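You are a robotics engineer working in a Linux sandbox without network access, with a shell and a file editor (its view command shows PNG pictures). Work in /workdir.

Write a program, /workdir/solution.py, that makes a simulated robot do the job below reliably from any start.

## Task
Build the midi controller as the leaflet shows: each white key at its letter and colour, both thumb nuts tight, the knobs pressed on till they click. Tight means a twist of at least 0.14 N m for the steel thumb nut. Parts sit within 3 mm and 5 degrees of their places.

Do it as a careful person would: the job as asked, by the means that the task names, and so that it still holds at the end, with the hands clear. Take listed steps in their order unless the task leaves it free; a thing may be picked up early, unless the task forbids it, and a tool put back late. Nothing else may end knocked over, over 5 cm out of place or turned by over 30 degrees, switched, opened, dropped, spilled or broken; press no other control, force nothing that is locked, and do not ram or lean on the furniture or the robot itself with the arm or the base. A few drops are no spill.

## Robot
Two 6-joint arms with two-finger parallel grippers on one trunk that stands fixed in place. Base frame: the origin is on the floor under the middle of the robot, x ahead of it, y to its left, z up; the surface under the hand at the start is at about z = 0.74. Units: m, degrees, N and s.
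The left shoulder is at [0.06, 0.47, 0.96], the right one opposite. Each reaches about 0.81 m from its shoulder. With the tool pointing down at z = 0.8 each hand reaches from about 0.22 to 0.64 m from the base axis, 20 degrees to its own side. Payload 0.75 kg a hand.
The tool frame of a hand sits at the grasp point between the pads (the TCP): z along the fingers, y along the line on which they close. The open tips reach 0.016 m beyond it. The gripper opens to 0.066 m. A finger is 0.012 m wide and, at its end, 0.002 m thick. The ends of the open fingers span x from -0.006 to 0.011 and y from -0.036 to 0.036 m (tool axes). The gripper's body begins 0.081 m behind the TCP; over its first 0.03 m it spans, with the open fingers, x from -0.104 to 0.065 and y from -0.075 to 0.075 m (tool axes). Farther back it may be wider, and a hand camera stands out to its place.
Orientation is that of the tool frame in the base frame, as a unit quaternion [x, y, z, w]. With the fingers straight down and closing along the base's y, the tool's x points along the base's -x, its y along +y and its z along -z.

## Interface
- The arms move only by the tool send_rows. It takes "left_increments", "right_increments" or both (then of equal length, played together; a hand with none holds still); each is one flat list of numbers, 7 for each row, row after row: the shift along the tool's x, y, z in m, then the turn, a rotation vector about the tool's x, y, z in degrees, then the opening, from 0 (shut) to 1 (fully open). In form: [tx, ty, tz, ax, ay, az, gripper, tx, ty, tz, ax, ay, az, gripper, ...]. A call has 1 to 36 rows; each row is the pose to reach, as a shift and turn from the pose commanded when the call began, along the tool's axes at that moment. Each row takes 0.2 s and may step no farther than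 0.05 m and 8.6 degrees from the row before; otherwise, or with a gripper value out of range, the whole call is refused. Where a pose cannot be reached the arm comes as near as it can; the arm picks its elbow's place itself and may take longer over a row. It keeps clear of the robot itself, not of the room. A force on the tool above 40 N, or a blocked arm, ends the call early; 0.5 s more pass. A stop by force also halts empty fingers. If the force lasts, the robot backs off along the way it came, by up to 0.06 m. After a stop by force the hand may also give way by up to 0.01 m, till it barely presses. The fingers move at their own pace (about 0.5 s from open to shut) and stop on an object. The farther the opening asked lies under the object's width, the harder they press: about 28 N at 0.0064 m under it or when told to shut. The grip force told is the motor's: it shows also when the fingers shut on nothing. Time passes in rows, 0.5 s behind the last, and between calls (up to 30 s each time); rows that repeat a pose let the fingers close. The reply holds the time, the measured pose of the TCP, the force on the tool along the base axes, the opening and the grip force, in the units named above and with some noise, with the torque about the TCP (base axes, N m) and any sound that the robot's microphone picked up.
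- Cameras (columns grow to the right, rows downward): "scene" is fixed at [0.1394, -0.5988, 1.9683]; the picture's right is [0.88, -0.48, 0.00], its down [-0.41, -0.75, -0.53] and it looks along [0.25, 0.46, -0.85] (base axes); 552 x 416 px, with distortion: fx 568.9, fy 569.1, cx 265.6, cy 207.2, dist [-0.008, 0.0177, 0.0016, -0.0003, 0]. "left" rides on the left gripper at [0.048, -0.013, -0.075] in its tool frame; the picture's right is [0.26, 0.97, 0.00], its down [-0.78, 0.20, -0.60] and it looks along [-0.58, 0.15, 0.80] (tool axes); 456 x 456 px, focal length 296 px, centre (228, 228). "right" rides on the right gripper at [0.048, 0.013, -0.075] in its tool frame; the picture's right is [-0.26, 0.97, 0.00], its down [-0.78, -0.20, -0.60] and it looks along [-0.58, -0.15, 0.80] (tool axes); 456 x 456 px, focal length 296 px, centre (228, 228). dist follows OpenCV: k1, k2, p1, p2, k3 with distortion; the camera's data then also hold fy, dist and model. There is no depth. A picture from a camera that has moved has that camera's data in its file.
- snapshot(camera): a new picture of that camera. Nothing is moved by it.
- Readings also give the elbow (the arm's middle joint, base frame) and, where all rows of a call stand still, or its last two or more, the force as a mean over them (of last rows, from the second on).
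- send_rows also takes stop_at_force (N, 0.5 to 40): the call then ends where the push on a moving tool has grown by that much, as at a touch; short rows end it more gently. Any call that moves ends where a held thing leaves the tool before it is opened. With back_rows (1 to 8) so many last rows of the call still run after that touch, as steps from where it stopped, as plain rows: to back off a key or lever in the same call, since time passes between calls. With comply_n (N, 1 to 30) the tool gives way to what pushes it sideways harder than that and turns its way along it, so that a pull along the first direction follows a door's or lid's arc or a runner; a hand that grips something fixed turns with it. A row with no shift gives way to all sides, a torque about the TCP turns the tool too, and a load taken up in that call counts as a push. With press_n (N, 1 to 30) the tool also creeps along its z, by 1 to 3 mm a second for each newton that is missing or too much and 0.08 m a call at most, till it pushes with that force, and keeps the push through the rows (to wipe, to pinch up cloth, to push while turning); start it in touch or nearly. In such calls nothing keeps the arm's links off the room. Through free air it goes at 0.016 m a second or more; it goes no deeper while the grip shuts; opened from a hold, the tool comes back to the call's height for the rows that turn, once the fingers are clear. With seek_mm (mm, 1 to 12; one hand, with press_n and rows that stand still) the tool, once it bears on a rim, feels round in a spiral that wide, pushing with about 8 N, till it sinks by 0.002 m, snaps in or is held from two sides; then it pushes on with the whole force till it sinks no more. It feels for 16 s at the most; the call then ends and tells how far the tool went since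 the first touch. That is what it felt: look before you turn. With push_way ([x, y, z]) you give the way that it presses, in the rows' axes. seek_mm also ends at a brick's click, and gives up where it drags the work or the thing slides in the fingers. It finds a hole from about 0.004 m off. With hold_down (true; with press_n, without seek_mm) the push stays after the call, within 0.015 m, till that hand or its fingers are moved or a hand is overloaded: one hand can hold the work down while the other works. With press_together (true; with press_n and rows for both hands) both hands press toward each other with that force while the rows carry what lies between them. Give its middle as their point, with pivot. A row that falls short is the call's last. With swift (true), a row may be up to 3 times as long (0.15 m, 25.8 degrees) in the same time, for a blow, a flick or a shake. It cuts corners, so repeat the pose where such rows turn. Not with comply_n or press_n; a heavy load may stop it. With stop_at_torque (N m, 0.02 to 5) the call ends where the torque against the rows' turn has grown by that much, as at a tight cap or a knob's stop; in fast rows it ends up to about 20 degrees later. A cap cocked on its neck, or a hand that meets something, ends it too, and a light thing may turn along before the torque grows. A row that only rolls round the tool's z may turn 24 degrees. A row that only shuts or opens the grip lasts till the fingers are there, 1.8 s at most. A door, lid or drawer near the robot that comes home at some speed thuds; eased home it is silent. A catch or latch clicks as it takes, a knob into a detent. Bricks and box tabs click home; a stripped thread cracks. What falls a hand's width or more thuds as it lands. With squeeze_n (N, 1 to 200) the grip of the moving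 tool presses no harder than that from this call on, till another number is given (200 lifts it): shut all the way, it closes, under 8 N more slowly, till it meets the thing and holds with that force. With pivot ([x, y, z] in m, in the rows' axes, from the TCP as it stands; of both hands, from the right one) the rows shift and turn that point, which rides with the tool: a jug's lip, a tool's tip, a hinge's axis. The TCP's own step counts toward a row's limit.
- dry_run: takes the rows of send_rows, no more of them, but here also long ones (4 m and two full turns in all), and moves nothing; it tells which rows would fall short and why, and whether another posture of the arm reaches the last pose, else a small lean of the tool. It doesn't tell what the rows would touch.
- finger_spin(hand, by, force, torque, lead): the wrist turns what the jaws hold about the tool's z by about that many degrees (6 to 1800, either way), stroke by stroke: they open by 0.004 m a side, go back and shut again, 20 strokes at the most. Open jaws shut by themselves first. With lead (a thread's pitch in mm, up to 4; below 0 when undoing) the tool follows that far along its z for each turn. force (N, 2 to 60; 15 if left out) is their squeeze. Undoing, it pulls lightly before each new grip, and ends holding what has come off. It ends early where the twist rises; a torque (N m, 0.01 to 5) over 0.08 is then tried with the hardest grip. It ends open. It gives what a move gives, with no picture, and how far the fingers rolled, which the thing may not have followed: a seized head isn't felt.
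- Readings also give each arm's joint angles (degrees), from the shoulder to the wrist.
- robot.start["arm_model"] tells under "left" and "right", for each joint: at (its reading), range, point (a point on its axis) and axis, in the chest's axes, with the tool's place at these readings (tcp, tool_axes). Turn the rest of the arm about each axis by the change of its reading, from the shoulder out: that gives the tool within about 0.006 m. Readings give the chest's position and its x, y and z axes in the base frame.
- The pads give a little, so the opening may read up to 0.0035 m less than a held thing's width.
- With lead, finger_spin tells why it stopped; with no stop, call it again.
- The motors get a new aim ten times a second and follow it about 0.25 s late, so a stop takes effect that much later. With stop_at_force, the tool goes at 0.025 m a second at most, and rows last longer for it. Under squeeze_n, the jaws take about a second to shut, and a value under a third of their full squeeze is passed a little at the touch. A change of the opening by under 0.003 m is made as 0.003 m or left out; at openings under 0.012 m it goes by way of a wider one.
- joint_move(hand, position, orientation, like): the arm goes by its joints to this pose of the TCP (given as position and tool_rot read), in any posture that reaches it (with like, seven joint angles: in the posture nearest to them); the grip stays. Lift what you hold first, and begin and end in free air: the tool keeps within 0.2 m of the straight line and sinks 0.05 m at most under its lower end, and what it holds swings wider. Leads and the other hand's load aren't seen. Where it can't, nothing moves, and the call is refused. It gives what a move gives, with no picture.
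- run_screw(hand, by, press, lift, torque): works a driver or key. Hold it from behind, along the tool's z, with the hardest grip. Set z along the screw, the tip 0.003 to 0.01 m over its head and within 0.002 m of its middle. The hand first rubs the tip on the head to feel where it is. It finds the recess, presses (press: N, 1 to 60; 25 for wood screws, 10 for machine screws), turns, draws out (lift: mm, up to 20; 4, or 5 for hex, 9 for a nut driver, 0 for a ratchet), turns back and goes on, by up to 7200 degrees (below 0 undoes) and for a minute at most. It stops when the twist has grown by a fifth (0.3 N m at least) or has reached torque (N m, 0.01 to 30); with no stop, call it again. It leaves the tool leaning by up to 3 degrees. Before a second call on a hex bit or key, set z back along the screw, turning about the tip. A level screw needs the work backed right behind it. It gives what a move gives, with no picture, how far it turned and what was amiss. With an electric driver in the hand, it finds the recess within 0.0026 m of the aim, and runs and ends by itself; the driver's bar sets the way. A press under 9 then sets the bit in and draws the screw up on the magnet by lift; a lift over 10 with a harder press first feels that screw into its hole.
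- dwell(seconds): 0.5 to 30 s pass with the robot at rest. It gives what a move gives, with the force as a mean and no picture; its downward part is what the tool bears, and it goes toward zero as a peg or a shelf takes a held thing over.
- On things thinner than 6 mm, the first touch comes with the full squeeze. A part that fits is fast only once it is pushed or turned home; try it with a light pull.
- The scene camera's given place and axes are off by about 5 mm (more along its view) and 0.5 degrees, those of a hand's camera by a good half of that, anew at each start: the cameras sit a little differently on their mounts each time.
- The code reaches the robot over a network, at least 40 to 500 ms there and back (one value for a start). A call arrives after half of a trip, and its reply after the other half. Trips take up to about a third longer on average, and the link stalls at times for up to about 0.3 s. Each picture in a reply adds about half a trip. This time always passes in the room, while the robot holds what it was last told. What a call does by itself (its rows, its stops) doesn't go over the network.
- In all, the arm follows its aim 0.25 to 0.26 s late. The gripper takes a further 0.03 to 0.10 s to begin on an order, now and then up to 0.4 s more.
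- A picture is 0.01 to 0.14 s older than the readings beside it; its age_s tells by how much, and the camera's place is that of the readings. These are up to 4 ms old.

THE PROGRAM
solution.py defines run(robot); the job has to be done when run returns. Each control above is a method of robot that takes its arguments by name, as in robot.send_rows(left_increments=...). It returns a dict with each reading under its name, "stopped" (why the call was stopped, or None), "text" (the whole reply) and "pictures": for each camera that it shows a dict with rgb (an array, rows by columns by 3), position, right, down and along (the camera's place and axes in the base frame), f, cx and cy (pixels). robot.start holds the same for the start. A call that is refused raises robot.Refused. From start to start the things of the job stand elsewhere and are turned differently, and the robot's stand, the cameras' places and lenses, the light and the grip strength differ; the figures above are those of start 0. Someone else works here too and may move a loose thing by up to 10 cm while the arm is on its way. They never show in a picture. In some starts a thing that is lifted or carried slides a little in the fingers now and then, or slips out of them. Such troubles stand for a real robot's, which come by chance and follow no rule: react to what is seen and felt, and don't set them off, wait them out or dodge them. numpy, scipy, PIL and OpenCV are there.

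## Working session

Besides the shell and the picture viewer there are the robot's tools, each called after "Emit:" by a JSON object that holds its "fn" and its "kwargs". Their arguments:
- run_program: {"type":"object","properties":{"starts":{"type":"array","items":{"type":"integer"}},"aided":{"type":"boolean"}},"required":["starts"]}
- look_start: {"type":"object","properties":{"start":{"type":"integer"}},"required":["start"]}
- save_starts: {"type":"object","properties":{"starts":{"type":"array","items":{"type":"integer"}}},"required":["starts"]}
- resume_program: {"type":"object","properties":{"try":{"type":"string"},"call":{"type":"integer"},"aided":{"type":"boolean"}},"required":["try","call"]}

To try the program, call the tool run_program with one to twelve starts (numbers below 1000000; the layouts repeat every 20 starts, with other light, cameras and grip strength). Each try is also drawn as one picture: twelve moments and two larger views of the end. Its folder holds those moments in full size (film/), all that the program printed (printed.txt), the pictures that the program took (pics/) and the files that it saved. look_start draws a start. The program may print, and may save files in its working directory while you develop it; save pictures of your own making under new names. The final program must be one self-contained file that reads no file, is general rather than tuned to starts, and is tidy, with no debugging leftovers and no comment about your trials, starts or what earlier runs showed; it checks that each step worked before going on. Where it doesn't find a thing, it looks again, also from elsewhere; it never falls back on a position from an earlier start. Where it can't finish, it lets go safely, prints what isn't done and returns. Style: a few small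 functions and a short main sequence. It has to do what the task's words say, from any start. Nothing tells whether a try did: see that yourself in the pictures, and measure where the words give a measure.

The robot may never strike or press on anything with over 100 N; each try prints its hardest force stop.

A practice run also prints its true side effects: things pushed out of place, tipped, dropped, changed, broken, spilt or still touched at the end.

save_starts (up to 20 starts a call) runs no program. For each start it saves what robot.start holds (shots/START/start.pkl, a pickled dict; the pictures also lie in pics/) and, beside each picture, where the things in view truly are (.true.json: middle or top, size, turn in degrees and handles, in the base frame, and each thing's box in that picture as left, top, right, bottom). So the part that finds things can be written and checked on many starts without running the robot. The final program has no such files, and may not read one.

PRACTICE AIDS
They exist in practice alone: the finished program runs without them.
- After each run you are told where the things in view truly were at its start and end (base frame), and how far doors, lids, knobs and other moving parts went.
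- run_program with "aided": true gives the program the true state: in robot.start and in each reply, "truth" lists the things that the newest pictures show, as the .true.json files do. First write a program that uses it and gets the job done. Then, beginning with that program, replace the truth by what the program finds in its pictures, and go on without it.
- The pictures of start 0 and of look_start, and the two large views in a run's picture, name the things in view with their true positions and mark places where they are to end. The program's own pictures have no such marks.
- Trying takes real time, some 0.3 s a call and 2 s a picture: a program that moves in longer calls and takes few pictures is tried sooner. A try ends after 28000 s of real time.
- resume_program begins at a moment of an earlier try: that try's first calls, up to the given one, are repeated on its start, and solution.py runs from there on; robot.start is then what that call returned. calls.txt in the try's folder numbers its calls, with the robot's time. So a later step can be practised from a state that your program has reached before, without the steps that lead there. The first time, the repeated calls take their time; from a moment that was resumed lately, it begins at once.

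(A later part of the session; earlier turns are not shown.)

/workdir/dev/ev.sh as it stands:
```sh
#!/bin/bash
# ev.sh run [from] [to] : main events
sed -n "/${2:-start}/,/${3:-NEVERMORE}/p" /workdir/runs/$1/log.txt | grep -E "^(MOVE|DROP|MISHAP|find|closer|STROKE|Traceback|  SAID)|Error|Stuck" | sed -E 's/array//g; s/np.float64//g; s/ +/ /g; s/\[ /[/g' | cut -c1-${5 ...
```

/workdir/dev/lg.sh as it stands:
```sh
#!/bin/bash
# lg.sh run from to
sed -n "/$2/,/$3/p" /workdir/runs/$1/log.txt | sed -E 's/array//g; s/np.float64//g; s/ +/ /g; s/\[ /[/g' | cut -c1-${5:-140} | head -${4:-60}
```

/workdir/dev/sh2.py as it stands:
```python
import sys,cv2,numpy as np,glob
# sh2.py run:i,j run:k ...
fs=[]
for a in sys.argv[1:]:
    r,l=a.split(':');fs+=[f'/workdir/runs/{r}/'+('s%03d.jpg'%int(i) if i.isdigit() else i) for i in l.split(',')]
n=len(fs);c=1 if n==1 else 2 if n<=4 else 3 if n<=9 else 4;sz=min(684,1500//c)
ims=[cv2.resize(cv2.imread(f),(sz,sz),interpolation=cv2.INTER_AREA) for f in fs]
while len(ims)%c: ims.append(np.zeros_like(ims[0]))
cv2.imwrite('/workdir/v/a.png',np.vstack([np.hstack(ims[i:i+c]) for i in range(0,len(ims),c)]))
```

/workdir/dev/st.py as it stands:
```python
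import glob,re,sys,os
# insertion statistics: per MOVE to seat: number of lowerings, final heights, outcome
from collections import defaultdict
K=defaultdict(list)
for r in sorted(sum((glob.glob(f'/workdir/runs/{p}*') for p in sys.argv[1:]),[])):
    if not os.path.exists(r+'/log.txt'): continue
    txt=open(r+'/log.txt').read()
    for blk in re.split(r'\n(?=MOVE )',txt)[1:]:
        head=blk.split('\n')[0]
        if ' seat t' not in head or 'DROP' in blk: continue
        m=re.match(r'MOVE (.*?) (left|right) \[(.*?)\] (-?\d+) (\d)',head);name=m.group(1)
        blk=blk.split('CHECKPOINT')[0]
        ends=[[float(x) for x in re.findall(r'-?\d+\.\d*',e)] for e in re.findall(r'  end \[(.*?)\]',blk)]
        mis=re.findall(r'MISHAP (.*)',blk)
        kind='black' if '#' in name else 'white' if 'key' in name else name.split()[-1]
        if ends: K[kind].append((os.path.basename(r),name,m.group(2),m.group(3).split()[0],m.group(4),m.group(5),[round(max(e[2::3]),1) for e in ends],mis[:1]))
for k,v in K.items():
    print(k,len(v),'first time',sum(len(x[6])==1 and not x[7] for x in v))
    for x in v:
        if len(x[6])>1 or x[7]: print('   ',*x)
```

View /workdir/v/a.png

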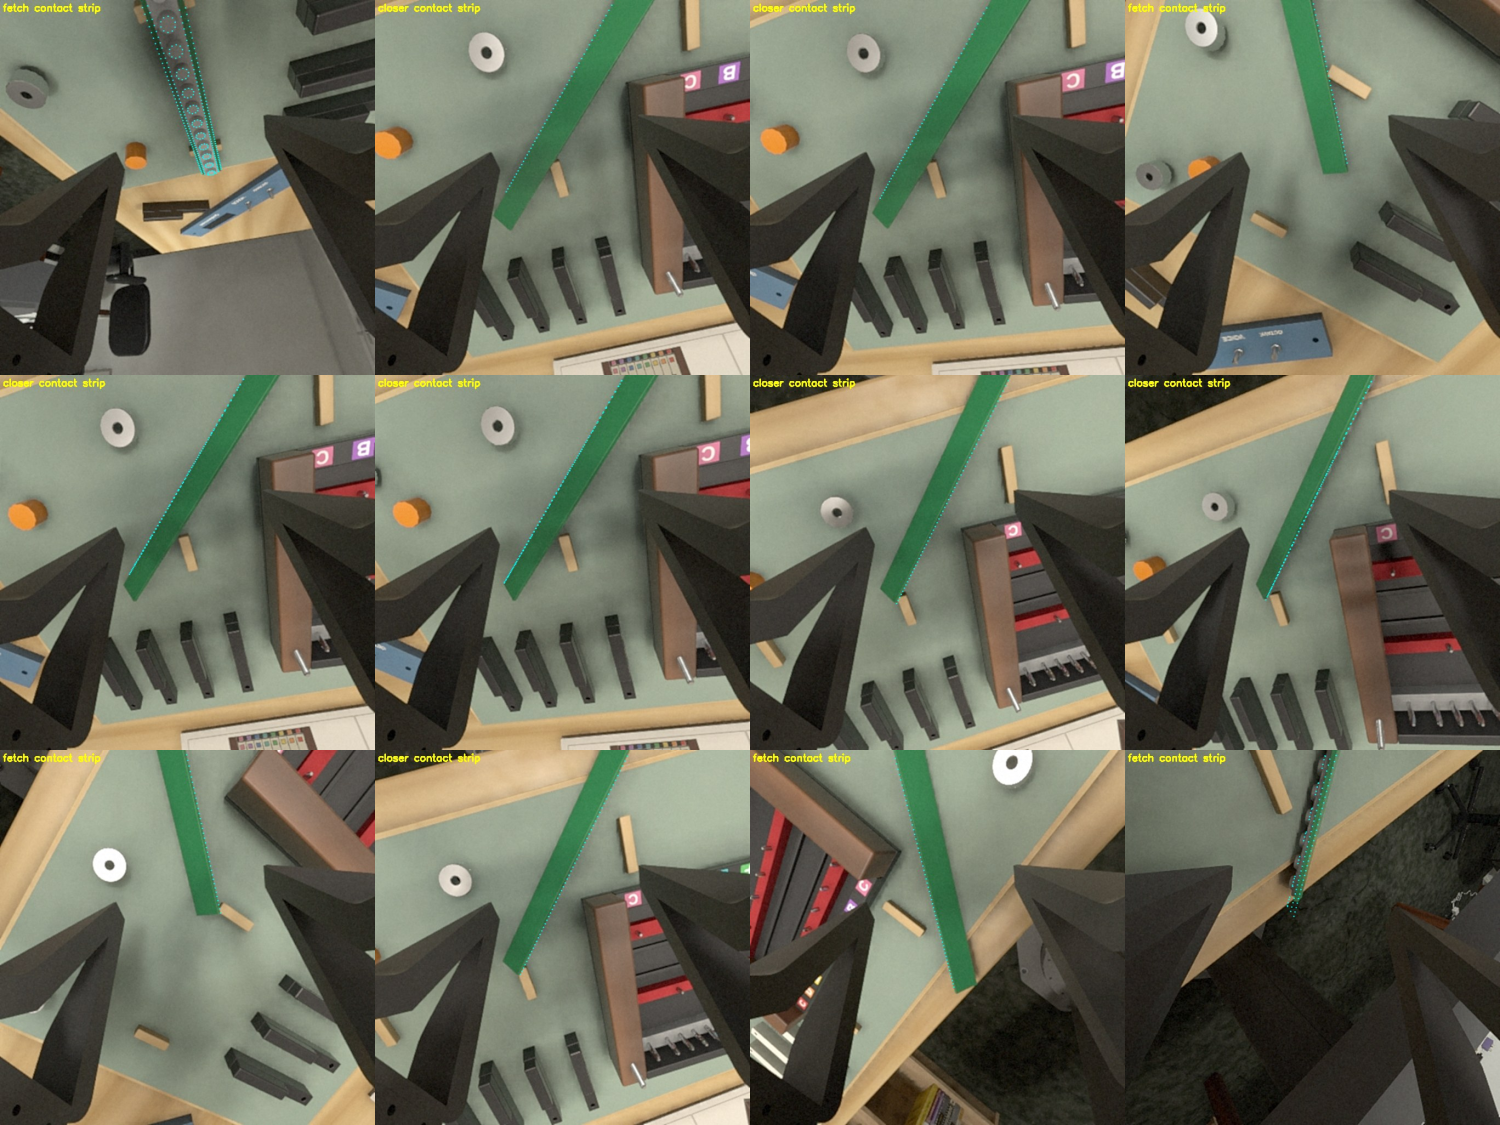

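```bash
cd /workdir; cat dev/mk.sh dev/mkr.sh; cat dev/m5.py dev/m7.py; cat dev/devtools.py | head -150; cat dev/lib.py
```

```text
#!/bin/bash
# usage: mk.sh main.py  -> solution.py from src/*.py (without the z_ main) plus main
cd /workdir; cat src/[a-z]_*.py dev/devtools.py "$1" > solution.py; python3 -m py_compile solution.py
#!/bin/bash
# usage: mkr.sh main.py run:checkpoint ... ; prints the calls to resume from
cd /workdir; m=$1; shift; python3 - "$@" <<'P' > /tmp/state.py
import sys,glob,pickle,zlib,base64
S=[]
for a in sys.argv[1:]:
    r,t=a.split(':');d=glob.glob('/workdir/runs/'+r)[0];S.append(pickle.load(open(f'{d}/ck_{t}.pkl','rb')));print(d.split('/')[-1],S[-1]['n'],file=sys.stderr)
print('STATES=pickle.loads(zlib.decompress(base64.b64decode(%r)))'%base64.b64encode(zlib.compress(pickle.dumps(S))))
P
cat src/[a-z]_*.py dev/devtools.py /tmp/state.py "$m" > solution.py; python3 -m py_compile solution.py
import traceback
def run(robot):
    b=dev_bench(robot);st=which(robot);log('start',st)
    try:
        if b.home is None: build(b)
        else:
            for p in b.parts:
                persist(b,p,advance,lambda:p.seated and p.fast);checkpoint(b,p.name)
    except Exception as e:
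        print(traceback.format_exc()[-300:]);log(traceback.format_exc())
    checkpoint(b,'end')
    withdraw(b)
    print(sum(p.seated and p.fast for p in b.parts),'of 19',b.robot.n)
import traceback
class Over(BaseException): pass
def run(robot):
    b=dev_bench(robot);st=which(robot);log('start',st);rng=np.random.default_rng(st)
    P={p.name:p for p in b.parts};W=b.parts[1:9];K=b.parts[9:14];R=b.parts[15:]
    group={9:1,10:1,11:1,16:1,12:2,18:2,8:2,14:2,17:3,0:3,19:4,5:4}.get(st,1)
    due={};plain=fetch
    def dropping(bench,arm,part,grip):
        if b.robot.n>1080: raise Over
        plain(bench,arm,part,grip)
        if due.get(part) and grip.upright:
            phase=due[part].pop(0);here=arm.tool();seat=bench.case@part.seat
            over=shift(z=part.entry+24)@seat@inv(arm.in_hand)
            if phase=='up': arm.travel(arm.raised(here,MAT_Z+rng.uniform(45,85)))
            elif phase!='lift':
                if not arm.reaches(over,3) or part.round: 
                    T=stance(bench,arm,part,inv(arm.in_hand),arm.width,seat,14,0)[1]
                    over=here if T is None else shift(z=part.entry+24)@T@inv(arm.in_hand)
                a,c=arm.joints(arm.raised(here,MAT_Z+85)),arm.joints(arm.raised(over,MAT_Z+85))
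                u={'way':rng.uniform(0.1,0.45),'case':rng.uniform(0.7,0.95),'hover':1}[phase]
                arm.travel(over if phase=='hover' else arm.raised(arm.tool(a+(c-a)*u),MAT_Z+85))
            log('DROP',part.name,phase,(arm.tool()@arm.in_hand)[:3,3],b.robot.n);print('DROP',part.name,phase)
            arm.set_grip(arm.opening+6);arm.set_grip(0)
            raise Mishap('injected')
    globals()['fetch']=dropping
    def job(p,done=None):
        n=b.robot.n
        try:
            persist(b,p,advance,done or (lambda:p.seated));print('  ok',p.name,b.robot.n-n)
        except Exception as e:
            print('  FAILED',p.name,repr(e)[:200]);log(traceback.format_exc())
            for a in b.arms:
                if a.held:
                    a.held=None;a.set_grip(66)
        checkpoint(b,p.name)
    try:
        survey(b);checkpoint(b,'survey');prepare(b);checkpoint(b,'drawn')
        if group==1:
            ph=['case','up','hover','case','way','case','lift','case','hover']
            for k,p in enumerate(b.parts[:9]): due[p]=[ph[(k+st)%9]]
            for p in b.parts: job(p)
        if group==2:
            for k,p in enumerate([K[4],R[1],K[0],R[3],K[1],R[0],K[2],R[2],K[3]]):
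                due[p]=[['up','way','lift'][(k+st)%3]]
                job(p,lambda:p.seated or p.T is not None and not due[p] and p.T[2,2]>0.97)
        if group==3:
            for k,p in enumerate(K): due[p]=[['case','hover'][(k+st)%2]]
            for p in b.parts: job(p)
        if group==4:
            for k,p in enumerate(b.parts[14:]): due[p]=[['up','hover'],['case'],['hover'],['hover'],['case']][k]
            for p in b.parts[14:]: job(p)
    except Over: print('over')
    except Exception as e: print(traceback.format_exc()[-600:]);log(traceback.format_exc())
    checkpoint(b,'end')
import pickle,time,base64,zlib
np.set_printoptions(suppress=True,precision=2,linewidth=170)
def pack(v): return dict(rgb=v.rgb.astype(np.uint8),camera=v.camera,covered=np.packbits(v.covered),q=v.q,tool=v.tool,side=v.arm.side,mat=v.arm.mat_colour,mount=v.arm.mount)
def save(name,x): pickle.dump(x,open(name+'.pkl','wb'))
SHOTS=[]
def shot(view,items,tag=''):
    im=cv2.resize((255*(view.rgb/255)**0.7).astype(np.uint8),None,fx=1.5,fy=1.5,interpolation=cv2.INTER_CUBIC)
    for k,(shape,T) in enumerate(items):
        rows=view.edges(shape,T,[o for o in items if o[0] is not shape])
        if len(rows):
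            for p in (view.project(rows,T)[0]+0.5)*1.5-0.5: cv2.circle(im,tuple((p*16).round().astype(int)),10,[(0,255,255),(255,255,0),(255,0,255),(0,255,0)][k%4],-1,cv2.LINE_AA,4)
    cv2.putText(im,tag,(5,20),0,0.6,(255,255,0),2);SHOTS.append(tag);save('v%03d'%len(SHOTS),pack(view)|dict(rgb=cv2.imencode('.png',view.rgb.astype(np.uint8))[1],items=[T for _,T in items],tag=tag,opening=view.arm.opening,in_hand=view.arm.in_hand,truth=view.arm.robot.truth));log('  shot',len(SHOTS),tag);cv2.imwrite('s%03d.jpg'%len(SHOTS),im[...,::-1],[1,88])
LOGF=open('log.txt','w') if __name__!='__main__' else None
def log(*a,**k): print(*a,file=LOGF,flush=True,**k)

class Counted:
    """Counts calls; keeps truth."""
    def __init__(s,robot,n=0,start=None): s.robot,s.n,s.start,s.Refused,s.truth,s.last,s.clock=robot,n,start or robot.start,robot.Refused,None,None,0
    def __getattr__(s,name):
        def f(**k):
            s.n+=1;r=getattr(s.robot,name)(**k);s.last=name;s.clock=r.get('clock')
            extra=[l for l in r['text'].split('\n') if not l.startswith(('left_','right_','clock','chest')) and name!='snapshot' and 'joints allow' not in l and 'stops so far' not in l]
            if extra: log('  SAID',s.n,extra)
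            if name=='snapshot': s.truth=r.get('truth')
            return r
        return f
ARMKEYS='camera_biases base mount zero calibrated mat_colour grip gripped in_hand width parked commanded planned synced q opening force'.split()
def state_of(b):
    return dict(n=b.robot.n,before=b.before and (pack(b.before[0])|dict(rgb=cv2.imencode('.png',b.before[0].rgb.astype(np.uint8))[1]),b.before[1]),case=b.case,home=b.home,ground=b.ground,bare=b.bare,parts=[{k:v for k,v in vars(p).items() if k in('T','seated','fast')} for p in b.parts],
           arms=[{k:getattr(a,k) for k in ARMKEYS}|dict(held=a.held and b.parts.index(a.held),reply={k:v for k,v in a.reply.items() if k not in('pictures','truth','arm_model')}) for a in b.arms])
def checkpoint(b,tag):
    save('ck_'+tag.replace(' ','_').replace('#','s'),state_of(b));save('trace',TRACE);log('CHECKPOINT',tag,b.robot.n,'cpu',round(time.process_time()))
def dev_bench(robot):
    if 'STATES' not in globals() or robot.start['clock']<1: return Bench(Counted(robot))
    STATE=min(STATES,key=lambda S:abs(max(a['reply']['clock'] for a in S['arms'])-robot.start['clock'])+sum(norm(np.array(max((a['reply'] for a in S['arms']),key=lambda r:r['clock'])[s+'_joint angles'])-robot.start[s+'_joint angles']) for s in SIGN))
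    st=dict(robot.start);st['pictures']={s:dict(right=[1,0,0],down=[0,1,0],along=[0,0,1],position=[0,0,0]) for s in SIGN};st['stopped']=None
    b=Bench(Counted(robot,STATE['n'],st))
    for k in('case','home','ground','bare'): setattr(b,k,STATE[k])
    if STATE.get('before'):
        d,c=STATE['before'];v=View(cv2.imdecode(d['rgb'],1),d['camera'],np.unpackbits(d['covered'])[:456*456].reshape(456,456)>0);v.tool=d['tool'];v.arm=b.arms[d['side']=='right'];b.before=v,c
    for p,d in zip(b.parts,STATE['parts']): vars(p).update(d)
    for a,d in zip(b.arms,STATE['arms']): vars(a).update(d);a.camera_biases=a.camera_biases or [d['camera_bias']];a.held=None if d['held'] is None else b.parts[d['held']]
    return b
TRACE=[]
def trace(a,kind,q):
    r=a.reply;s=a.side
    TRACE.append(dict(kind=kind,side=s,n=getattr(a.robot,'n',0),call=getattr(a.robot,'last',None),t=getattr(a.robot,'clock',0),q=q,aim=inverse(s,a.commanded) if hasattr(a,'commanded') else q,planned=getattr(a,'planned',q),F=a.force,M=r[s+'_moment'],w=a.opening,g=r[s+'_gripper_force']))
def said(a): return [l for l in a.reply['text'].split('\n') if not l.startswith(('left_','right_','clock','chest'))]
SIG={(0.3344, 0.1139, 0.9953): 0, (0.3335, 0.1171, 1.0508): 1, (0.2883, 0.015, 1.0469): 2, (0.2776, 0.0818, 1.0841): 3, (0.342, 0.0878, 1.0338): 4, (0.3756, 0.1818, 1.0033): 5, (0.3418, 0.0884, 1.0255): 6, (0.35, 0.0401, 0.9662): 7, (0.3459, 0.0703, 1.0095): 8, (0.3408, 0.0925, 1.0078): 9, (0.3715, 0.1916, 1.0103): 10, (0.3274, 0.1335, 1.0185): 11, (0.3791, 0.1758, 0.9992): 12, (0.2857, 0.042, 1.0352): 13, (0.3362, 0.1101, 1.0368): 14, (0.3455, 0.0722, 1.023): 15, (0.28, 0.0715, 1.0535): 16, (0.3472, 0.0633, 0.9918): 17, (0.3449, 0.0767, 1.0289): 18, (0.3511, 0.0257, 0.9658): 19}
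def which(robot): return SIG[min(SIG,key=lambda s:norm(np.array(s)-robot.start["left_position"]))]
import glob,pickle,sys,os,time
for _f in sorted(glob.glob('/workdir/src/*.py')):
    if os.path.basename(_f)<os.environ.get('UPTO','z'): exec(compile(open(_f).read(),_f,'exec'))
from ds import load,tile,gam
np.set_printoptions(suppress=True,precision=2,linewidth=170)
def given(p): return pose(Rotation.from_matrix(np.array([p['right'],p['down'],p['along']]).T).as_matrix(),np.array(p['position'])*1000)
def nominal_mount(side):
    s={'left':-1,'right':1}[side]
    return shift(48.2,12.75*s,-74.6)@turn('z',-90+14.85*s)@turn('x',36.68)@turn('z',180)
def draw(view,items,sc=2,others=(),mask=False):
    im=cv2.resize(gam(view.rgb.astype(np.uint8)),None,fx=sc,fy=sc,interpolation=cv2.INTER_CUBIC)
    if mask:
        m=cv2.resize(view.covered.astype(np.uint8),None,fx=sc,fy=sc); cv2.drawContours(im,cv2.findContours(m,cv2.RETR_LIST,cv2.CHAIN_APPROX_NONE)[0],-1,(255,0,255),1)
    for k,(shape,T) in enumerate(items):
        rows=view.edges(shape,T,others)
        if not len(rows): continue
        uv,n,_=view.project(rows,T)
        for p in (uv+0.5)*sc-0.5: cv2.circle(im,tuple((p*16).round().astype(int)),12,[(0,255,255),(255,255,0),(255,0,255),(0,255,0)][k%4],-1,cv2.LINE_AA,4)
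    return im
def bundle(make,P,free,obs,iters=3,prior=3.0,bloom=True,verbose=True,reaches=(4,2)):
    """obs: list of dict(view,T,others,spread[,prior]); refines geometry P[free] with per-view poses eliminated."""
    P=dict(P);P0=dict(P)
    for it in range(iters):
        S=make(P);Sd=[]
        for k in free:
            Q=dict(P);Q[k]+=1e-3;Sd.append(make(Q))
        n=len(free)+1;H=np.zeros((n,n));g=np.zeros(n);E=[];sh=[]
        for o in obs:
            v=o['view'];sp=o.get('spread',[10,10,10,3,3,3]);f=fit(v,S,o['T'],o.get('prior',o['T']),sp,o.get('others',()),reaches=reaches);o['T']=f.T;o['fit']=f
            if not f.count: continue
            eye=apply(inv(f.T),v.camera[:3,3]);allr=S.outline(eye)
            rows,found,normal,w=f.found
            idx=np.array([np.argmin(norm(allr[:,:6]-r[:6])) for r in rows])
            uv,nn,m=v.project(allr[idx],f.T);e=((found-uv)*normal).sum(1);J=np.einsum('ni,nij->nj',normal,m)
            G=np.zeros((len(e),n))
            for j,sd in enumerate(Sd):
                a=sd.outline(eye)
                if len(a)==len(allr): G[:,j]=((v.project(a[idx],f.T)[0]-uv)*normal).sum(1)/1e-3
            if bloom:
                c=v.colours(np.stack([found+1.5*normal,found-1.5*normal],1)).mean(2);G[:,-1]=(c[:,1]-c[:,0])/(c.sum(1)+20)*2
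            A=np.linalg.inv(J.T@(J*w[:,None])+np.diag(1/np.array(sp,float)**2));B=J.T@(G*w[:,None])
            H+=G.T@(G*w[:,None])-B.T@A@B;g+=G.T@(w*e)-B.T@A@(J.T@(w*e)-gap(o.get('prior',f.T),f.T)/np.array(sp,float)**2);E.append(np.sqrt((w*e*e).sum()/w.sum()));sh.append(f.share)
        H+=np.eye(n)/prior**2;g[:-1]-=np.array([P[k]-P0[k] for k in free])/prior**2
        d=np.linalg.solve(H,g)
        for k,x in zip(free,d): P[k]+=x
    sd=np.sqrt(np.diag(np.linalg.inv(H)))
    if verbose: print('rms',np.mean(E).round(3),'share',np.mean(sh).round(3),'bloom',d[-1].round(2),' '.join(f'{k}={P[k]:.2f}'+(f'({s:.1f})' if s>0.1 else '') for k,s in zip(free,sd)))
    return P
_L={}
def dsview(st,i,margin=4):
    if 'cal' not in _L: _L['cal']=pickle.load(open('/workdir/dev/cal.pkl','rb'))
    if st not in _L: _L[st]=load(st)
    c=_L['cal'][st,i];e=_L[st][i]
    v=View(e['pic']['rgb'],c['cam'],finger_mask(c['mount'],e['read'][e['side']+'_gripper_width']*1000,margin));v.cal=c;v.truth=e['truth'];return v
def plan_view(v,T,xr,yr,res,grid=10):
    """picture of plane z=0 of T; x to the right, y up"""
    X,Y=np.meshgrid(np.arange(xr[0],xr[1],res),np.arange(yr[1],yr[0],-res))
    uv=pixel(apply(inv(v.camera)@T,np.dstack([X,Y,0*X]))).astype(np.float32)
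    im=gam(np.clip(cv2.remap(v.rgb,uv,None,cv2.INTER_CUBIC),0,255))
    for x in np.arange(np.ceil(xr[0]/grid)*grid,xr[1],grid):
        u=int((x-xr[0])/res);im[-5:,u]=(0,255,255);cv2.putText(im,'%d'%x,(u-8,im.shape[0]-7),0,0.3,(0,255,255))
    for y in np.arange(np.ceil(yr[0]/grid)*grid,yr[1],grid):
        u=min(int((yr[1]-y)/res),len(im)-1);im[u,:5]=(0,255,255);cv2.putText(im,'%d'%y,(6,u+3),0,0.3,(0,255,255))
    return im
class _A: pass
def unpack(d):
    if d['rgb'].ndim<3: d=d|dict(rgb=cv2.imdecode(d['rgb'],1))
    v=View(d['rgb'],d['camera'],np.unpackbits(d['covered'])[:456*456].reshape(456,456)>0);v.q=d['q'];v.tool=d['tool'];v.arm=_A();v.arm.mat_colour=d['mat'];v.arm.side=d['side'];v.arm.mount=d['mount'];return v
PAL=dict(mat=(90,120,90),grey=(20,20,20),wood=(200,170,110),cheek=(130,70,40),felt=(230,0,0),blue=(60,110,220),orange=(255,140,0),green=(0,220,0),white=(255,255,255))
def planpic(m):
    im=np.full(m['mat'].shape+(3,),(70,0,70),np.uint8)
    for k,c in PAL.items(): im[m[k]]=c
    return np.ascontiguousarray(im[::-1,::-1])
def log(*a,**k): pass
def shot(*a): pass
def save(*a): pass
def trace(*a): pass
class FR:
    def __init__(s): s.start=pickle.load(open('/workdir/shots/0/start.pkl','rb'))
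def bench_from(run,tag):
    D=pickle.load(open(glob.glob(f'/workdir/runs/{run}')[0]+f'/ck_{tag}.pkl','rb'));b=Bench(FR())
    for k in('case','home','ground','bare'): setattr(b,k,D[k])
    for p,d in zip(b.parts,D['parts']): vars(p).update(d)
    for a,d in zip(b.arms,D['arms']): vars(a).update(d);a.camera_biases=a.camera_biases or [d['camera_bias']];a.held=None if d['held'] is None else b.parts[d['held']]
    b.part={p.name:p for p in b.parts};return b
def pic_view(b,run,name,opening=66):
    import json
    f=glob.glob(f'/workdir/runs/{run}')[0]+'/pics/'+name;j=json.load(open(f+'.json'));a=b.arms['right' in name]
    q=inverse(a.side,pose(at=-np.median(a.camera_biases,0))@camera_pose(j)@inv(a.nominal_mount))
    v=View(cv2.imread(f+'.png')[...,::-1],a.tool(q)@a.mount,finger_mask(a.mount,opening,6));v.q,v.tool,v.arm=q,a.tool(q),a;return v
def rectify(v,T,z,x0,x1,y0,y1,s=6):
    X,Y=np.meshgrid(np.arange(x0,x1,1/s),np.arange(y1,y0,-1/s));uv=pixel(apply(inv(v.camera)@T,np.dstack([X,Y,X*0+z]))).astype(np.float32)
    im=cv2.remap(v.rgb,uv,None,cv2.INTER_CUBIC);return (255*(np.clip(im,0,255)/255)**0.6).astype(np.uint8)
def ld(run,i):
    d=pickle.load(open(glob.glob(f'/workdir/runs/{run}')[0]+'/v%03d.pkl'%i,'rb'));v=unpack(d);v.arm.in_hand=d['in_hand'];v.arm.opening=d['opening'];return d,v
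```

```bash
cd /workdir; dev/ev.sh 031_start60 "" "" 70 150; python3 dev/st.py 031
```

```text
MOVE control rail left [0 0 2] 6 1 (([484., 508., 740.]), 60) t 93.5
MOVE contact strip right [0. 0. 1.3] -6 1 (([524., -188., 749.]), -90) t 310.3
 SAID 178 ['stopped in row 16 (right hand): the held thing left the tool; the commanded pose is now the measured one']
MISHAP stopped in row 16 (right hand): the held thing left the tool; the commanded pose is now the measured one
find contact strip [((0.63), ([509., -188., 753.])), ((0.63), ([509., -188., 753.])), ((0.0), ([500., 34., 762.]))] 3
closer contact strip False 0.61 [509.38 -188.1 753.25] [0.36 0.01 0.93]
MOVE contact strip right [-40. 0. 4.5] 24 1 (([412., -244., 749.]), -105) t 400.0
MOVE contact strip right [40. 0. 4.5] 0 1 (([524., -188., 749.]), -90) t 447.0
MISHAP the fingers missed
find contact strip [((0.74), ([411., -244., 748.])), ((0.74), ([411., -244., 748.])), ((0.0), ([500., 33., 762.]))] 1
closer contact strip False 0.76 [411.01 -244.71 748.32] [-0. -0. 1.]
MOVE contact strip right [-40. 0. 4.5] 0 1 (([460., -212., 749.]), 165) t 517.2
MISHAP the fingers missed
find contact strip [((0.74), ([411., -245., 748.])), ((0.74), ([411., -245., 748.])), ((0.0), ([499., 33., 762.]))] 1
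closer contact strip False 0.73 [411.18 -244.67 749.74] [-0.01 -0. 1. ]
MOVE contact strip right [40. 0. 1.3] -36 0 seat t 575.5
MOVE C key left [-12. 4.7 9.5] -6 1 seat t 554.8
MISHAP the C key cannot be put in as it is held
MOVE C key left [-12. 4.7 9.5] -6 1 seat t 737.1
 SAID 447 ['stopped (left hand): the held thing left the tool; the commanded pose is now the measured one']
MISHAP stopped (left hand): the held thing left the tool; the commanded pose is now the measured one
find C key [((0.31), ([732., 52., 752.])), ((0.79), ([512., 99., 782.])), ((0.15), ([513., 117., 765.]))] 3
closer C key False 0.69 [511.23 98.91 783.58] [-0.19 0.59 0.79]
MOVE C key left [45. 4.7 9.5] 18 1 seat t 819.0
 SAID 485 ['stopped in row 6 (left hand): the held thing left the tool; the commanded pose is now the measured one']
MISHAP stopped in row 6 (left hand): the held thing left the tool; the commanded pose is now the measured one
find C key [((0.3), ([732., 53., 752.])), ((0.65), ([497., 106., 780.])), ((0.03), ([514., 117., 772.]))] 3
closer C key False 0.71 [497.36 98.13 787.67] [0.01 0.35 -0.94]
MOVE C key left [0. -4.7 -12. ] 40 0 hand t 898.6
MOVE C key right [-35. 0. 9.5] 18 1 hand t 973.5
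 SAID 562 ['stopped in row 13 (right hand): the held thing left the tool; the commanded pose is now the measured one']
MISHAP stopped in row 13 (right hand): the held thing left the tool; the commanded pose is now the measured one
find C key [((0.52), ([369., -202., 764.])), ((0.01), ([405., -195., 783.])), ((0.02), ([514., 116., 771.]))] 1
closer C key False 0.67 [369.19 -202.56 764.06] [-0.22 -0.12 -0.97]
MOVE C key right [0. -4.7 -12. ] 20 1 hand t 1035.3
 SAID 615 ['left hand out of reach, approached as far as the arm can: row 4 (row 4: joint 5 at its end (1 is at the shoulder); short by 0.006 m and 0.
MOVE C key left [-48. 0. 9.5] 0 1 seat t 1109.1
 SAID 617 ['left hand out of reach, approached as far as the arm can: row 1 (row 1: joint 5 at its end (1 is at the shoulder); short by 0.011 m and 0.
MISHAP the fingers missed
find C key [((0.96), ([413., 339., 749.])), ((0.96), ([413., 339., 749.])), ((0.01), ([514., 117., 771.]))] 1
closer C key False 0.89 [413.41 339.77 749.06] [-0. 0.01 1. ]
MOVE C key left [15. 4.7 9.5] 12 1 seat t 1162.3
MOVE D key left [-12. 0. 9.5] 12 1 seat t 1219.9
MOVE E key left [-12. -4.7 9.5] 18 1 seat t 1265.8
MOVE F key left [-48. 0. 9.5] 18 1 seat t 1316.1
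MOVE G key left [-48. 0. 9.5] 24 1 seat t 1370.8
 SAID 804 ['stopped in row 5 (left hand): the held thing left the tool; the commanded pose is now the measured one']
MISHAP stopped in row 5 (left hand): the held thing left the tool; the commanded pose is now the measured one
find G key [((0.97), ([434., 191., 749.])), ((0.97), ([434., 190., 749.])), ((0.03), ([519., 23., 764.]))] 1
closer G key False 0.91 [434.28 190.42 749.33] [0. 0.01 1. ]
MOVE G key left [-12. 1.67 9.5 ] 30 1 seat t 1421.5
MOVE A key left [-48. 0. 9.5] 30 1 seat t 1502.8
MOVE B key left [-48. 0. 9.5] 0 1 (([476., 180., 749.]), 0) t 1577.0
MOVE B key left [-48. 0. 9.5] 36 1 seat t 1607.7
MOVE high C key left [-12. 0. 9.5] -6 1 (([420., 196., 749.]), 60) t 1677.2
MOVE high C key left [-60. 0. 9.5] 42 1 seat t 1710.1
MOVE C# key right [-3. 0. 17.5] 12 0 (([396., -92., 749.]), -60) t 1785.5
MOVE C# key left [-20. 0. 17.5] 24 0 seat t 1779.5
MOVE D# key right [-3. 0. 17.5] 24 1 (([396., -100., 749.]), -60) t 1876.8
MOVE D# key left [-20. 0. 17.5] 24 0 seat t 1870.5
MOVE F# key right [-20. 0. 17.5] 30 1 (([420., -100., 749.]), -15) t 1973.4
MOVE F# key left [-20. 0. 17.5] 36 1 seat t 1968.0
MOVE G# key right [-20. 0. 17.5] 42 1 seat t 2018.2
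MOVE A# key right [-20. 0. 17.5] 36 1 seat t 2139.6
MOVE control rail left [-30 0 2] 36 1 seat t 2087.5
MOVE left thumb nut left [3.21 0. 5. ] 45 1 seat t 2267.3
STROKE left 20 [-0.3 0.4 -0.87] t 2339.5
MOVE right thumb nut right [2.86 0. 5. ] 40 1 seat t 2195.9
STROKE right 10 [-0.61 0.35 -0.71] t 2742.7
MOVE orange knob right [1.43 0. 5. ] 20 1 (([420., 12., 749.]), 0) t 3210.8
strip 11 first time 11
white 89 first time 85
    031_start49 F key left -35. 18 1 [5.5, 3.9] []
    031_start51 high C key left -48. 36 1 [7.4, 2.9] []
    031_start57 F key left -48. 36 1 [11.4, -0.2] []
    031_start60 C key left -12. -6 1 [9.0] ['the C key cannot be put in as it is held']
black 61 first time 50
    031_start49 G# key right -20. 18 1 [8.9] ['the G# key has turned in the fingers']
    031_start52 A# key right -20. 42 1 [8.0] ['the A# key has turned in the fingers']
    031_start52 A# key right -3. 48 1 [19.2, 0.2] []
    031_start56 F# key right -20. 30 1 [6.0, 2.0] []
    031_start57 C# key right -20. 24 1 [6.6] ['the C# key has turned in the fingers']
    031_start70 D# key left -20. 30 1 [20.3, 0.6] []
    031_start70 A# key right -20. 42 1 [16.5] ['the A# key has turned in the fingers']
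    031_start70 A# key right -20. 36 1 [20.0] ['the A# key has turned in the fingers']
    031_start70 A# key right -3. 42 0 [19.7, 21.6] ['the A# key has turned in the fingers']
    031_start70 A# key right -20. 36 0 [5.0, 15.2, 6.5] []
    031_start78 C# key right -20. 36 1 [7.4, 1.5] []
rail 11 first time 11
nut 22 first time 19
    031_start52 right thumb nut right 2.5 35 1 [7.9, 1.9] []
    031_start68 left thumb nut right 3.21 45 1 [7.5, 1.3] []
    031_start70 right thumb nut right 2.5 35 1 [6.7, 2.4] []
knob 22 first time 22
```

```bash
cd /workdir; dev/lg.sh 031_start60 "t 400.0" "t 554.8" 70 150; grep -h -B3 "fingers missed" runs/03[01]_*/log.txt | grep -E "^  (grip|part)" | sed -E 's/ +/ /g' | head -40
```

```text
MOVE contact strip right [-40. 0. 4.5] 24 1 (([412., -244., 749.]), -105) t 400.0
 part contact strip 0.76 0.76 195 [0.29 -0.01 0.12 0.51 0.43 0.08]
 shot 6 fetch contact strip
settle 1 [-0.2 -0.2 -0.98 -0.21 -0.17 -1.01]
 grip 12.6 [1.52 -0.55 -1.12 -0.2 -0.06 -0.24]
 held 0.52 92 [0.16 -0.09 -0.12 -0.25 -0.78 0.37] w 12.6
settle 0 [-0.58 -1.9 -1.56 -0.56 -1.83 -1.49]
 part contact strip 0.74 0.74 196 [0.85 -0.02 -1.02 0.33 0.19 -0.3 ]
 shot 7 down contact strip
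MOVE contact strip right [40. 0. 4.5] 0 1 (([524., -188., 749.]), -90) t 447.0
 part contact strip 0.72 0.72 293 [-0.54 0.19 0.48 0.57 -0.07 0.02]
 shot 8 fetch contact strip
settle 2 [0.23 0.71 0.71 0.23 0.67 0.64]
 grip 18.8 [-1.01 0.17 0.32 0. -0.3 -0.11]
MISHAP the fingers missed
 case 0.88 625 (([-0.04, 0.97, -0.39, -0.02, 0.09, -0.28]), (-0.2))
 seat contact strip 0.0 0.14 82 [0. 1.07 2.57 0. 1.09 2.42 0. 1.08 2.49]
find contact strip [((0.74), ([411., -244., 748.])), ((0.74), ([411., -244., 748.])), ((0.0), ([500., 33., 762.]))] 1
closer contact strip False 0.76 [411.01 -244.71 748.32] [-0. -0. 1.]
 shot 9 closer contact strip
 shot 10 closer contact strip
MOVE contact strip right [-40. 0. 4.5] 0 1 (([460., -212., 749.]), 165) t 517.2
 part contact strip 0.64 0.64 151 [-0.11 0.15 -0.05 0.35 0.07 0.03]
 shot 11 fetch contact strip
settle 0 [0.24 -1.02 -0.33 0.25 -1.01 -0.28]
 grip 18.8 [0.8 -0.65 -0.1 0.17 -0.16 0.03]
MISHAP the fingers missed
 case 0.89 627 (([-0.26, 0.13, 0.16, -0.01, -0. , 0.01]), (-0.1))
 seat contact strip 0.0 0.14 83 [0.01 1.02 2.66 0.01 1. 2.66 0.01 1.01 2.66]
find contact strip [((0.74), ([411., -245., 748.])), ((0.74), ([411., -245., 748.])), ((0.0), ([499., 33., 762.]))] 1
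closer contact strip False 0.73 [411.18 -244.67 749.74] [-0.01 -0. 1. ]
 shot 12 closer contact strip
 shot 13 closer contact strip
MOVE contact strip right [40. 0. 1.3] -36 0 seat t 575.5
 part contact strip 0.78 0.78 226 [-0.3 0.62 -1.26 -0.13 -0.74 -0.01]
 shot 14 fetch contact strip
settle 0 [0.42 0.01 -0.37 0.41 -0.02 -0.37]
 grip 18.8 [0.9 1.51 -1.23 -0.31 0.04 -0.11]
 held 0.53 118 [-0.05 -0.25 0.09 0.53 0.45 -0.39] w 18.8
 case 0.86 254 (([0.2 , -0.02, 0.45, 0.06, -0.12, 0.05]), (0.4))
 miss [-3.36 0.31 19.64 -1.7 0.44 19.52 -2.53 0.37 19.58]
 shot 15 hover contact strip
settle 2 [-0.3 -0.06 -1.18 0.36 -0.03 -1.13 0.03 -0.05 -1.15]
 held 0.51 110 [-0.06 -0.29 0.13 0.49 0.37 -0.37] w 18.8
 case 0.83 252 (([0.12, -0.03, 0.01, -0.13, 0.04, -0.07]), (0.4))
 miss [-0.52 -0.29 -0.86 0.16 -0.23 -0.95 -0.18 -0.26 -0.9 ]
 shot 16 hover contact strip
 sink [0.02 -1.01 -0.25 -0.04 -1.05 -0.09 -0.01 -1.03 -0.17] [-8.4 -5.5 2.4]
 sink [-2.62 0.93 0.55 -1.89 0.96 0.59 -2.25 0.95 0.57] [-9.6 -7.2 2.5]
 sink [-1.11 -0.57 0.07 -1.01 -0.55 -0.15 -1.06 -0.56 -0.04] [-6.4 -4.7 3.3]
 sink [-2.54 0.14 1. -1.96 0.2 0.64 -2.25 0.17 0.82] [-10.4 -7.8 3. ]
 sink [-2.14 0.23 0.45 -1.58 0.26 0.21 -1.86 0.24 0.33] [-10.5 -8. 1.8]
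 held 0.53 118 [-0.02 -0.34 0.07 0.55 0.26 -0.33] w 18.8
 end [-2.21 0.2 0.32 -1.65 0.24 0.31 -1.93 0.22 0.32] drop 3.3780643045789027
 shot 17 end contact strip
 trim [-1.01 0.12 -0.39 -0.49 0.15 0.26 -0.75 0.14 -0.07] [-10.9 -7.1 2.4]
 case 0.87 394 (([0.01, -0.25, -0.3 , 0.18, -0.01, -0.01]), (0.1))
 case 0.9 623 (([-0.16, 0.43, -0.19, -0.01, -0.07, 0.01]), (-0.1))
 seat contact strip 0.58 0.58 367 [-0.03 0.09 -0.51 -0.03 -0.24 -0.15 -0.03 -0.08 -0.33]
 shot 18 in contact strip
 shot 19 in contact strip
CHECKPOINT contact strip 327 cpu 159
MOVE C key left [-12. 4.7 9.5] -6 1 seat t 554.8
 grip 0.0 [ 0.58 -0.96 0.43 -0.04 -0.06 -0.08]
 grip 0.0 [ 1.7 1.51 2.31 -0.33 0.33 -0.09]
 grip 0.0 [-0.52 -2.28 1.01 0.39 -0.08 -0.23]
 grip 0.0 [-0.52 0.26 1.51 -0.25 -0.03 -0.23]
 grip 0.0 [0.41 0.39 0.19 0.02 0.09 0.19]
 grip 0.0 [ 0.24 0.21 -0.2 0.17 -0.2 0.16]
 grip 0.0 [ 1.21 -0.07 -0.29 0.07 0.25 0.13]
 grip 0.0 [ 0.5 -0.03 0.76 0.01 0.05 -0.14]
 grip 18.8 [-1.01 0.17 0.32 0. -0.3 -0.11]
 grip 18.8 [ 0.8 -0.65 -0.1 0.17 -0.16 0.03]
 grip 0.0 [-2.03 6.83 -5.27 -0.17 -0.2 -0.53]
 grip 0.0 [-1.09 -0.29 0.67 0.35 -0.13 0.31]
 grip 0.0 [-0.38 3.51 -0.79 -0.25 0.16 0.28]
 grip 0.0 [11.16 -2.72 -3.4 -0.39 0.86 -0.96]
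 grip 15.1 [-0.73 -0.54 -0.61 -0.03 -0.06 0.12]
 grip 10.3 [ 2.58 3.17 -1.06 -0.15 0.45 -0.13]
 grip 8.9 [ 3.39 5.02 -3.39 -0.74 0.12 -0.41]
 grip 8.4 [ 0.79 -3.84 -2.57 0.33 0.3 -0.12]
```

```bash
cd /workdir; dev/lg.sh 031_start86 "t 988.8" "NEVERMORE" 70 170; python3 dev/sh2.py 031_start86:25,26,28,31,32,33,34,35,36
```

```text
MOVE contact strip right [0. 0. 1.3] -30 1 seat t 988.8
 part contact strip 0.62 0.62 199 [0.13 -0.46 -1.63 -0.74 0.8 -0. ]
 shot 27 fetch contact strip
settle 1 [0.15 0.62 0.3 0.19 0.56 0.25]
 grip 18.6 [0.39 -1.16 0.22 0.21 -0.02 -0.09]
 held 0.67 153 [1.28 0.26 2.37 -0.31 -1.51 -0.13] w 18.6
 case 0.91 296 (([-0.02, 0.66, -0.11, -0.06, 0.38, -0.12]), (0.1))
 miss [-3.91 1.54 20.04 -1.87 2.02 17.49 -2.89 1.78 18.76]
 shot 28 hover contact strip
 SAID 510 ['stopped (right hand): the held thing left the tool; the commanded pose is now the measured one']
MISHAP stopped (right hand): the held thing left the tool; the commanded pose is now the measured one
 case 0.89 551 (([0.15, -0.25, -0.12, 0.04, -0.23, 0.05]), (-0.0))
 seat contact strip 0.0 0.25 110 [0.18 0.04 1.19 0.17 -0.06 0.2 0.17 -0.01 0.69]
find contact strip [(0.0, None), ((0.73), ([518., -26., 780.])), ((0.0), ([526., -20., 760.]))] 3
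 case 0.89 1028 (([-0.18, -0.05, 0.2 , -0.08, 0.1 , -0.04]), (0.2))
 seat contact strip 0.0 0.16 128 [-0.06 1.34 -1.49 -0.06 0.96 -1.58 -0.06 1.15 -1.54]
closer contact strip False 0.94 [517.14 -25.26 782.79] [0.04 -0.14 -0.99]
 shot 29 closer contact strip
 shot 30 closer contact strip
MOVE contact strip right [-56.4 0. -5.7] 20 0 hand t 1050.2
 part contact strip 0.0 0.94 65 [-0.81 3.5 0.17 -0.08 0.49 0.32]
 shot 31 fetch contact strip
MISHAP the contact strip is not where it was
 case 0.9 598 (([0.14, -0.02, -0.17, 0.01, -0.06, 0.06]), (0.0))
 seat contact strip 0.0 0.22 102 [0.15 0.01 1.5 0.14 -0.05 0.31 0.15 -0.02 0.9 ]
find contact strip [(0.0, None), ((0.62), ([518., -26., 776.])), ((0.0), ([526., -20., 761.]))] 3
 case 0.9 1054 (([-0.04, 0.04, -0.17, 0.06, -0.05, -0.06]), (-0.1))
 seat contact strip 0.0 0.16 125 [0.15 1.56 -2.39 0.15 0.94 -1.83 0.15 1.25 -2.11]
closer contact strip False 0.7 [518.16 -25.37 779.79] [0.03 -0.14 -0.99]
 shot 32 closer contact strip
 shot 33 closer contact strip
MOVE contact strip right [56.4 0. -5.7] -20 0 hand t 1103.8
 part contact strip 0.97 0.97 30 [0. 0.71 -0.01 -0.03 0. 0.23]
 shot 34 fetch contact strip
settle 1 [0.05 -0.34 -0.24 0.05 -0.29 -0.33]
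 grip 18.9 [-0.43 0.21 0.16 0.26 -0.08 0.1 ]
 held 0.99 15 [-0.02 0.1 0.05 -0.09 -0.11 0.13] w 18.9
 handover 0.27 78 [4.24 -1.41 -0.22 -0.03 0.63 -0.04]
 shot 35 hand contact strip
MISHAP the contact strip is not held as it seemed
 held 0.86 13 [-0. 0.01 0.01 -0.04 -0.05 0.06] w 18.9
settle 0 [-0.5 -1.75 -2.04 -0.5 -1.75 -1.97]
 part contact strip 0.0 0.92 32 [0. 0.89 -0.03 -0.04 0.01 0.39]
 shot 36 down contact strip
MISHAP the contact strip is not where it was put
 case 0.9 612 (([0.64, 0.19, 0.2 , -0.06, 0.04, 0.21]), (0.1))
 seat contact strip 0.0 0.25 132 [0.01 0.07 1.43 0.01 0.06 1.59 0.01 0.06 1.51]
find contact strip [((0.74), ([450., -198., 747.])), ((0.74), ([450., -198., 747.])), ((0.0), ([527., -20., 761.]))] 1
 case 0.68 71 (([-0.11, -0.51, 0.11, -0.01, -0.01, -0.12]), (0.2))
 seat contact strip 0.0 0.0 0 [-0. -0. 0. 0. 0. -0. 0. 0. 0.]
closer contact strip False 0.81 [443.38 -185.77 748.4 ] [-0.01 -0. 1. ]
 shot 37 closer contact strip
 shot 38 closer contact strip
Traceback (most recent call last):
 File "solution.py", line 2142, in run
 if b.home is None: build(b)
 ~~~~~^^^
 File "solution.py", line 2061, in build
 persist(bench, part, advance, lambda: part.seated and part.fast)
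 ~~~~~~~^^^^^^^^^^^^^^^^^^^^^^^^^^^^^^^^^^^^^^^^^^^^^^^^^^^^^^^^^
 File "solution.py", line 1980, in persist
 raise Stuck(f'the {part.name} would not go in')
<run_path>.Stuck: the contact strip would not go in

CHECKPOINT end 586 cpu 406
```

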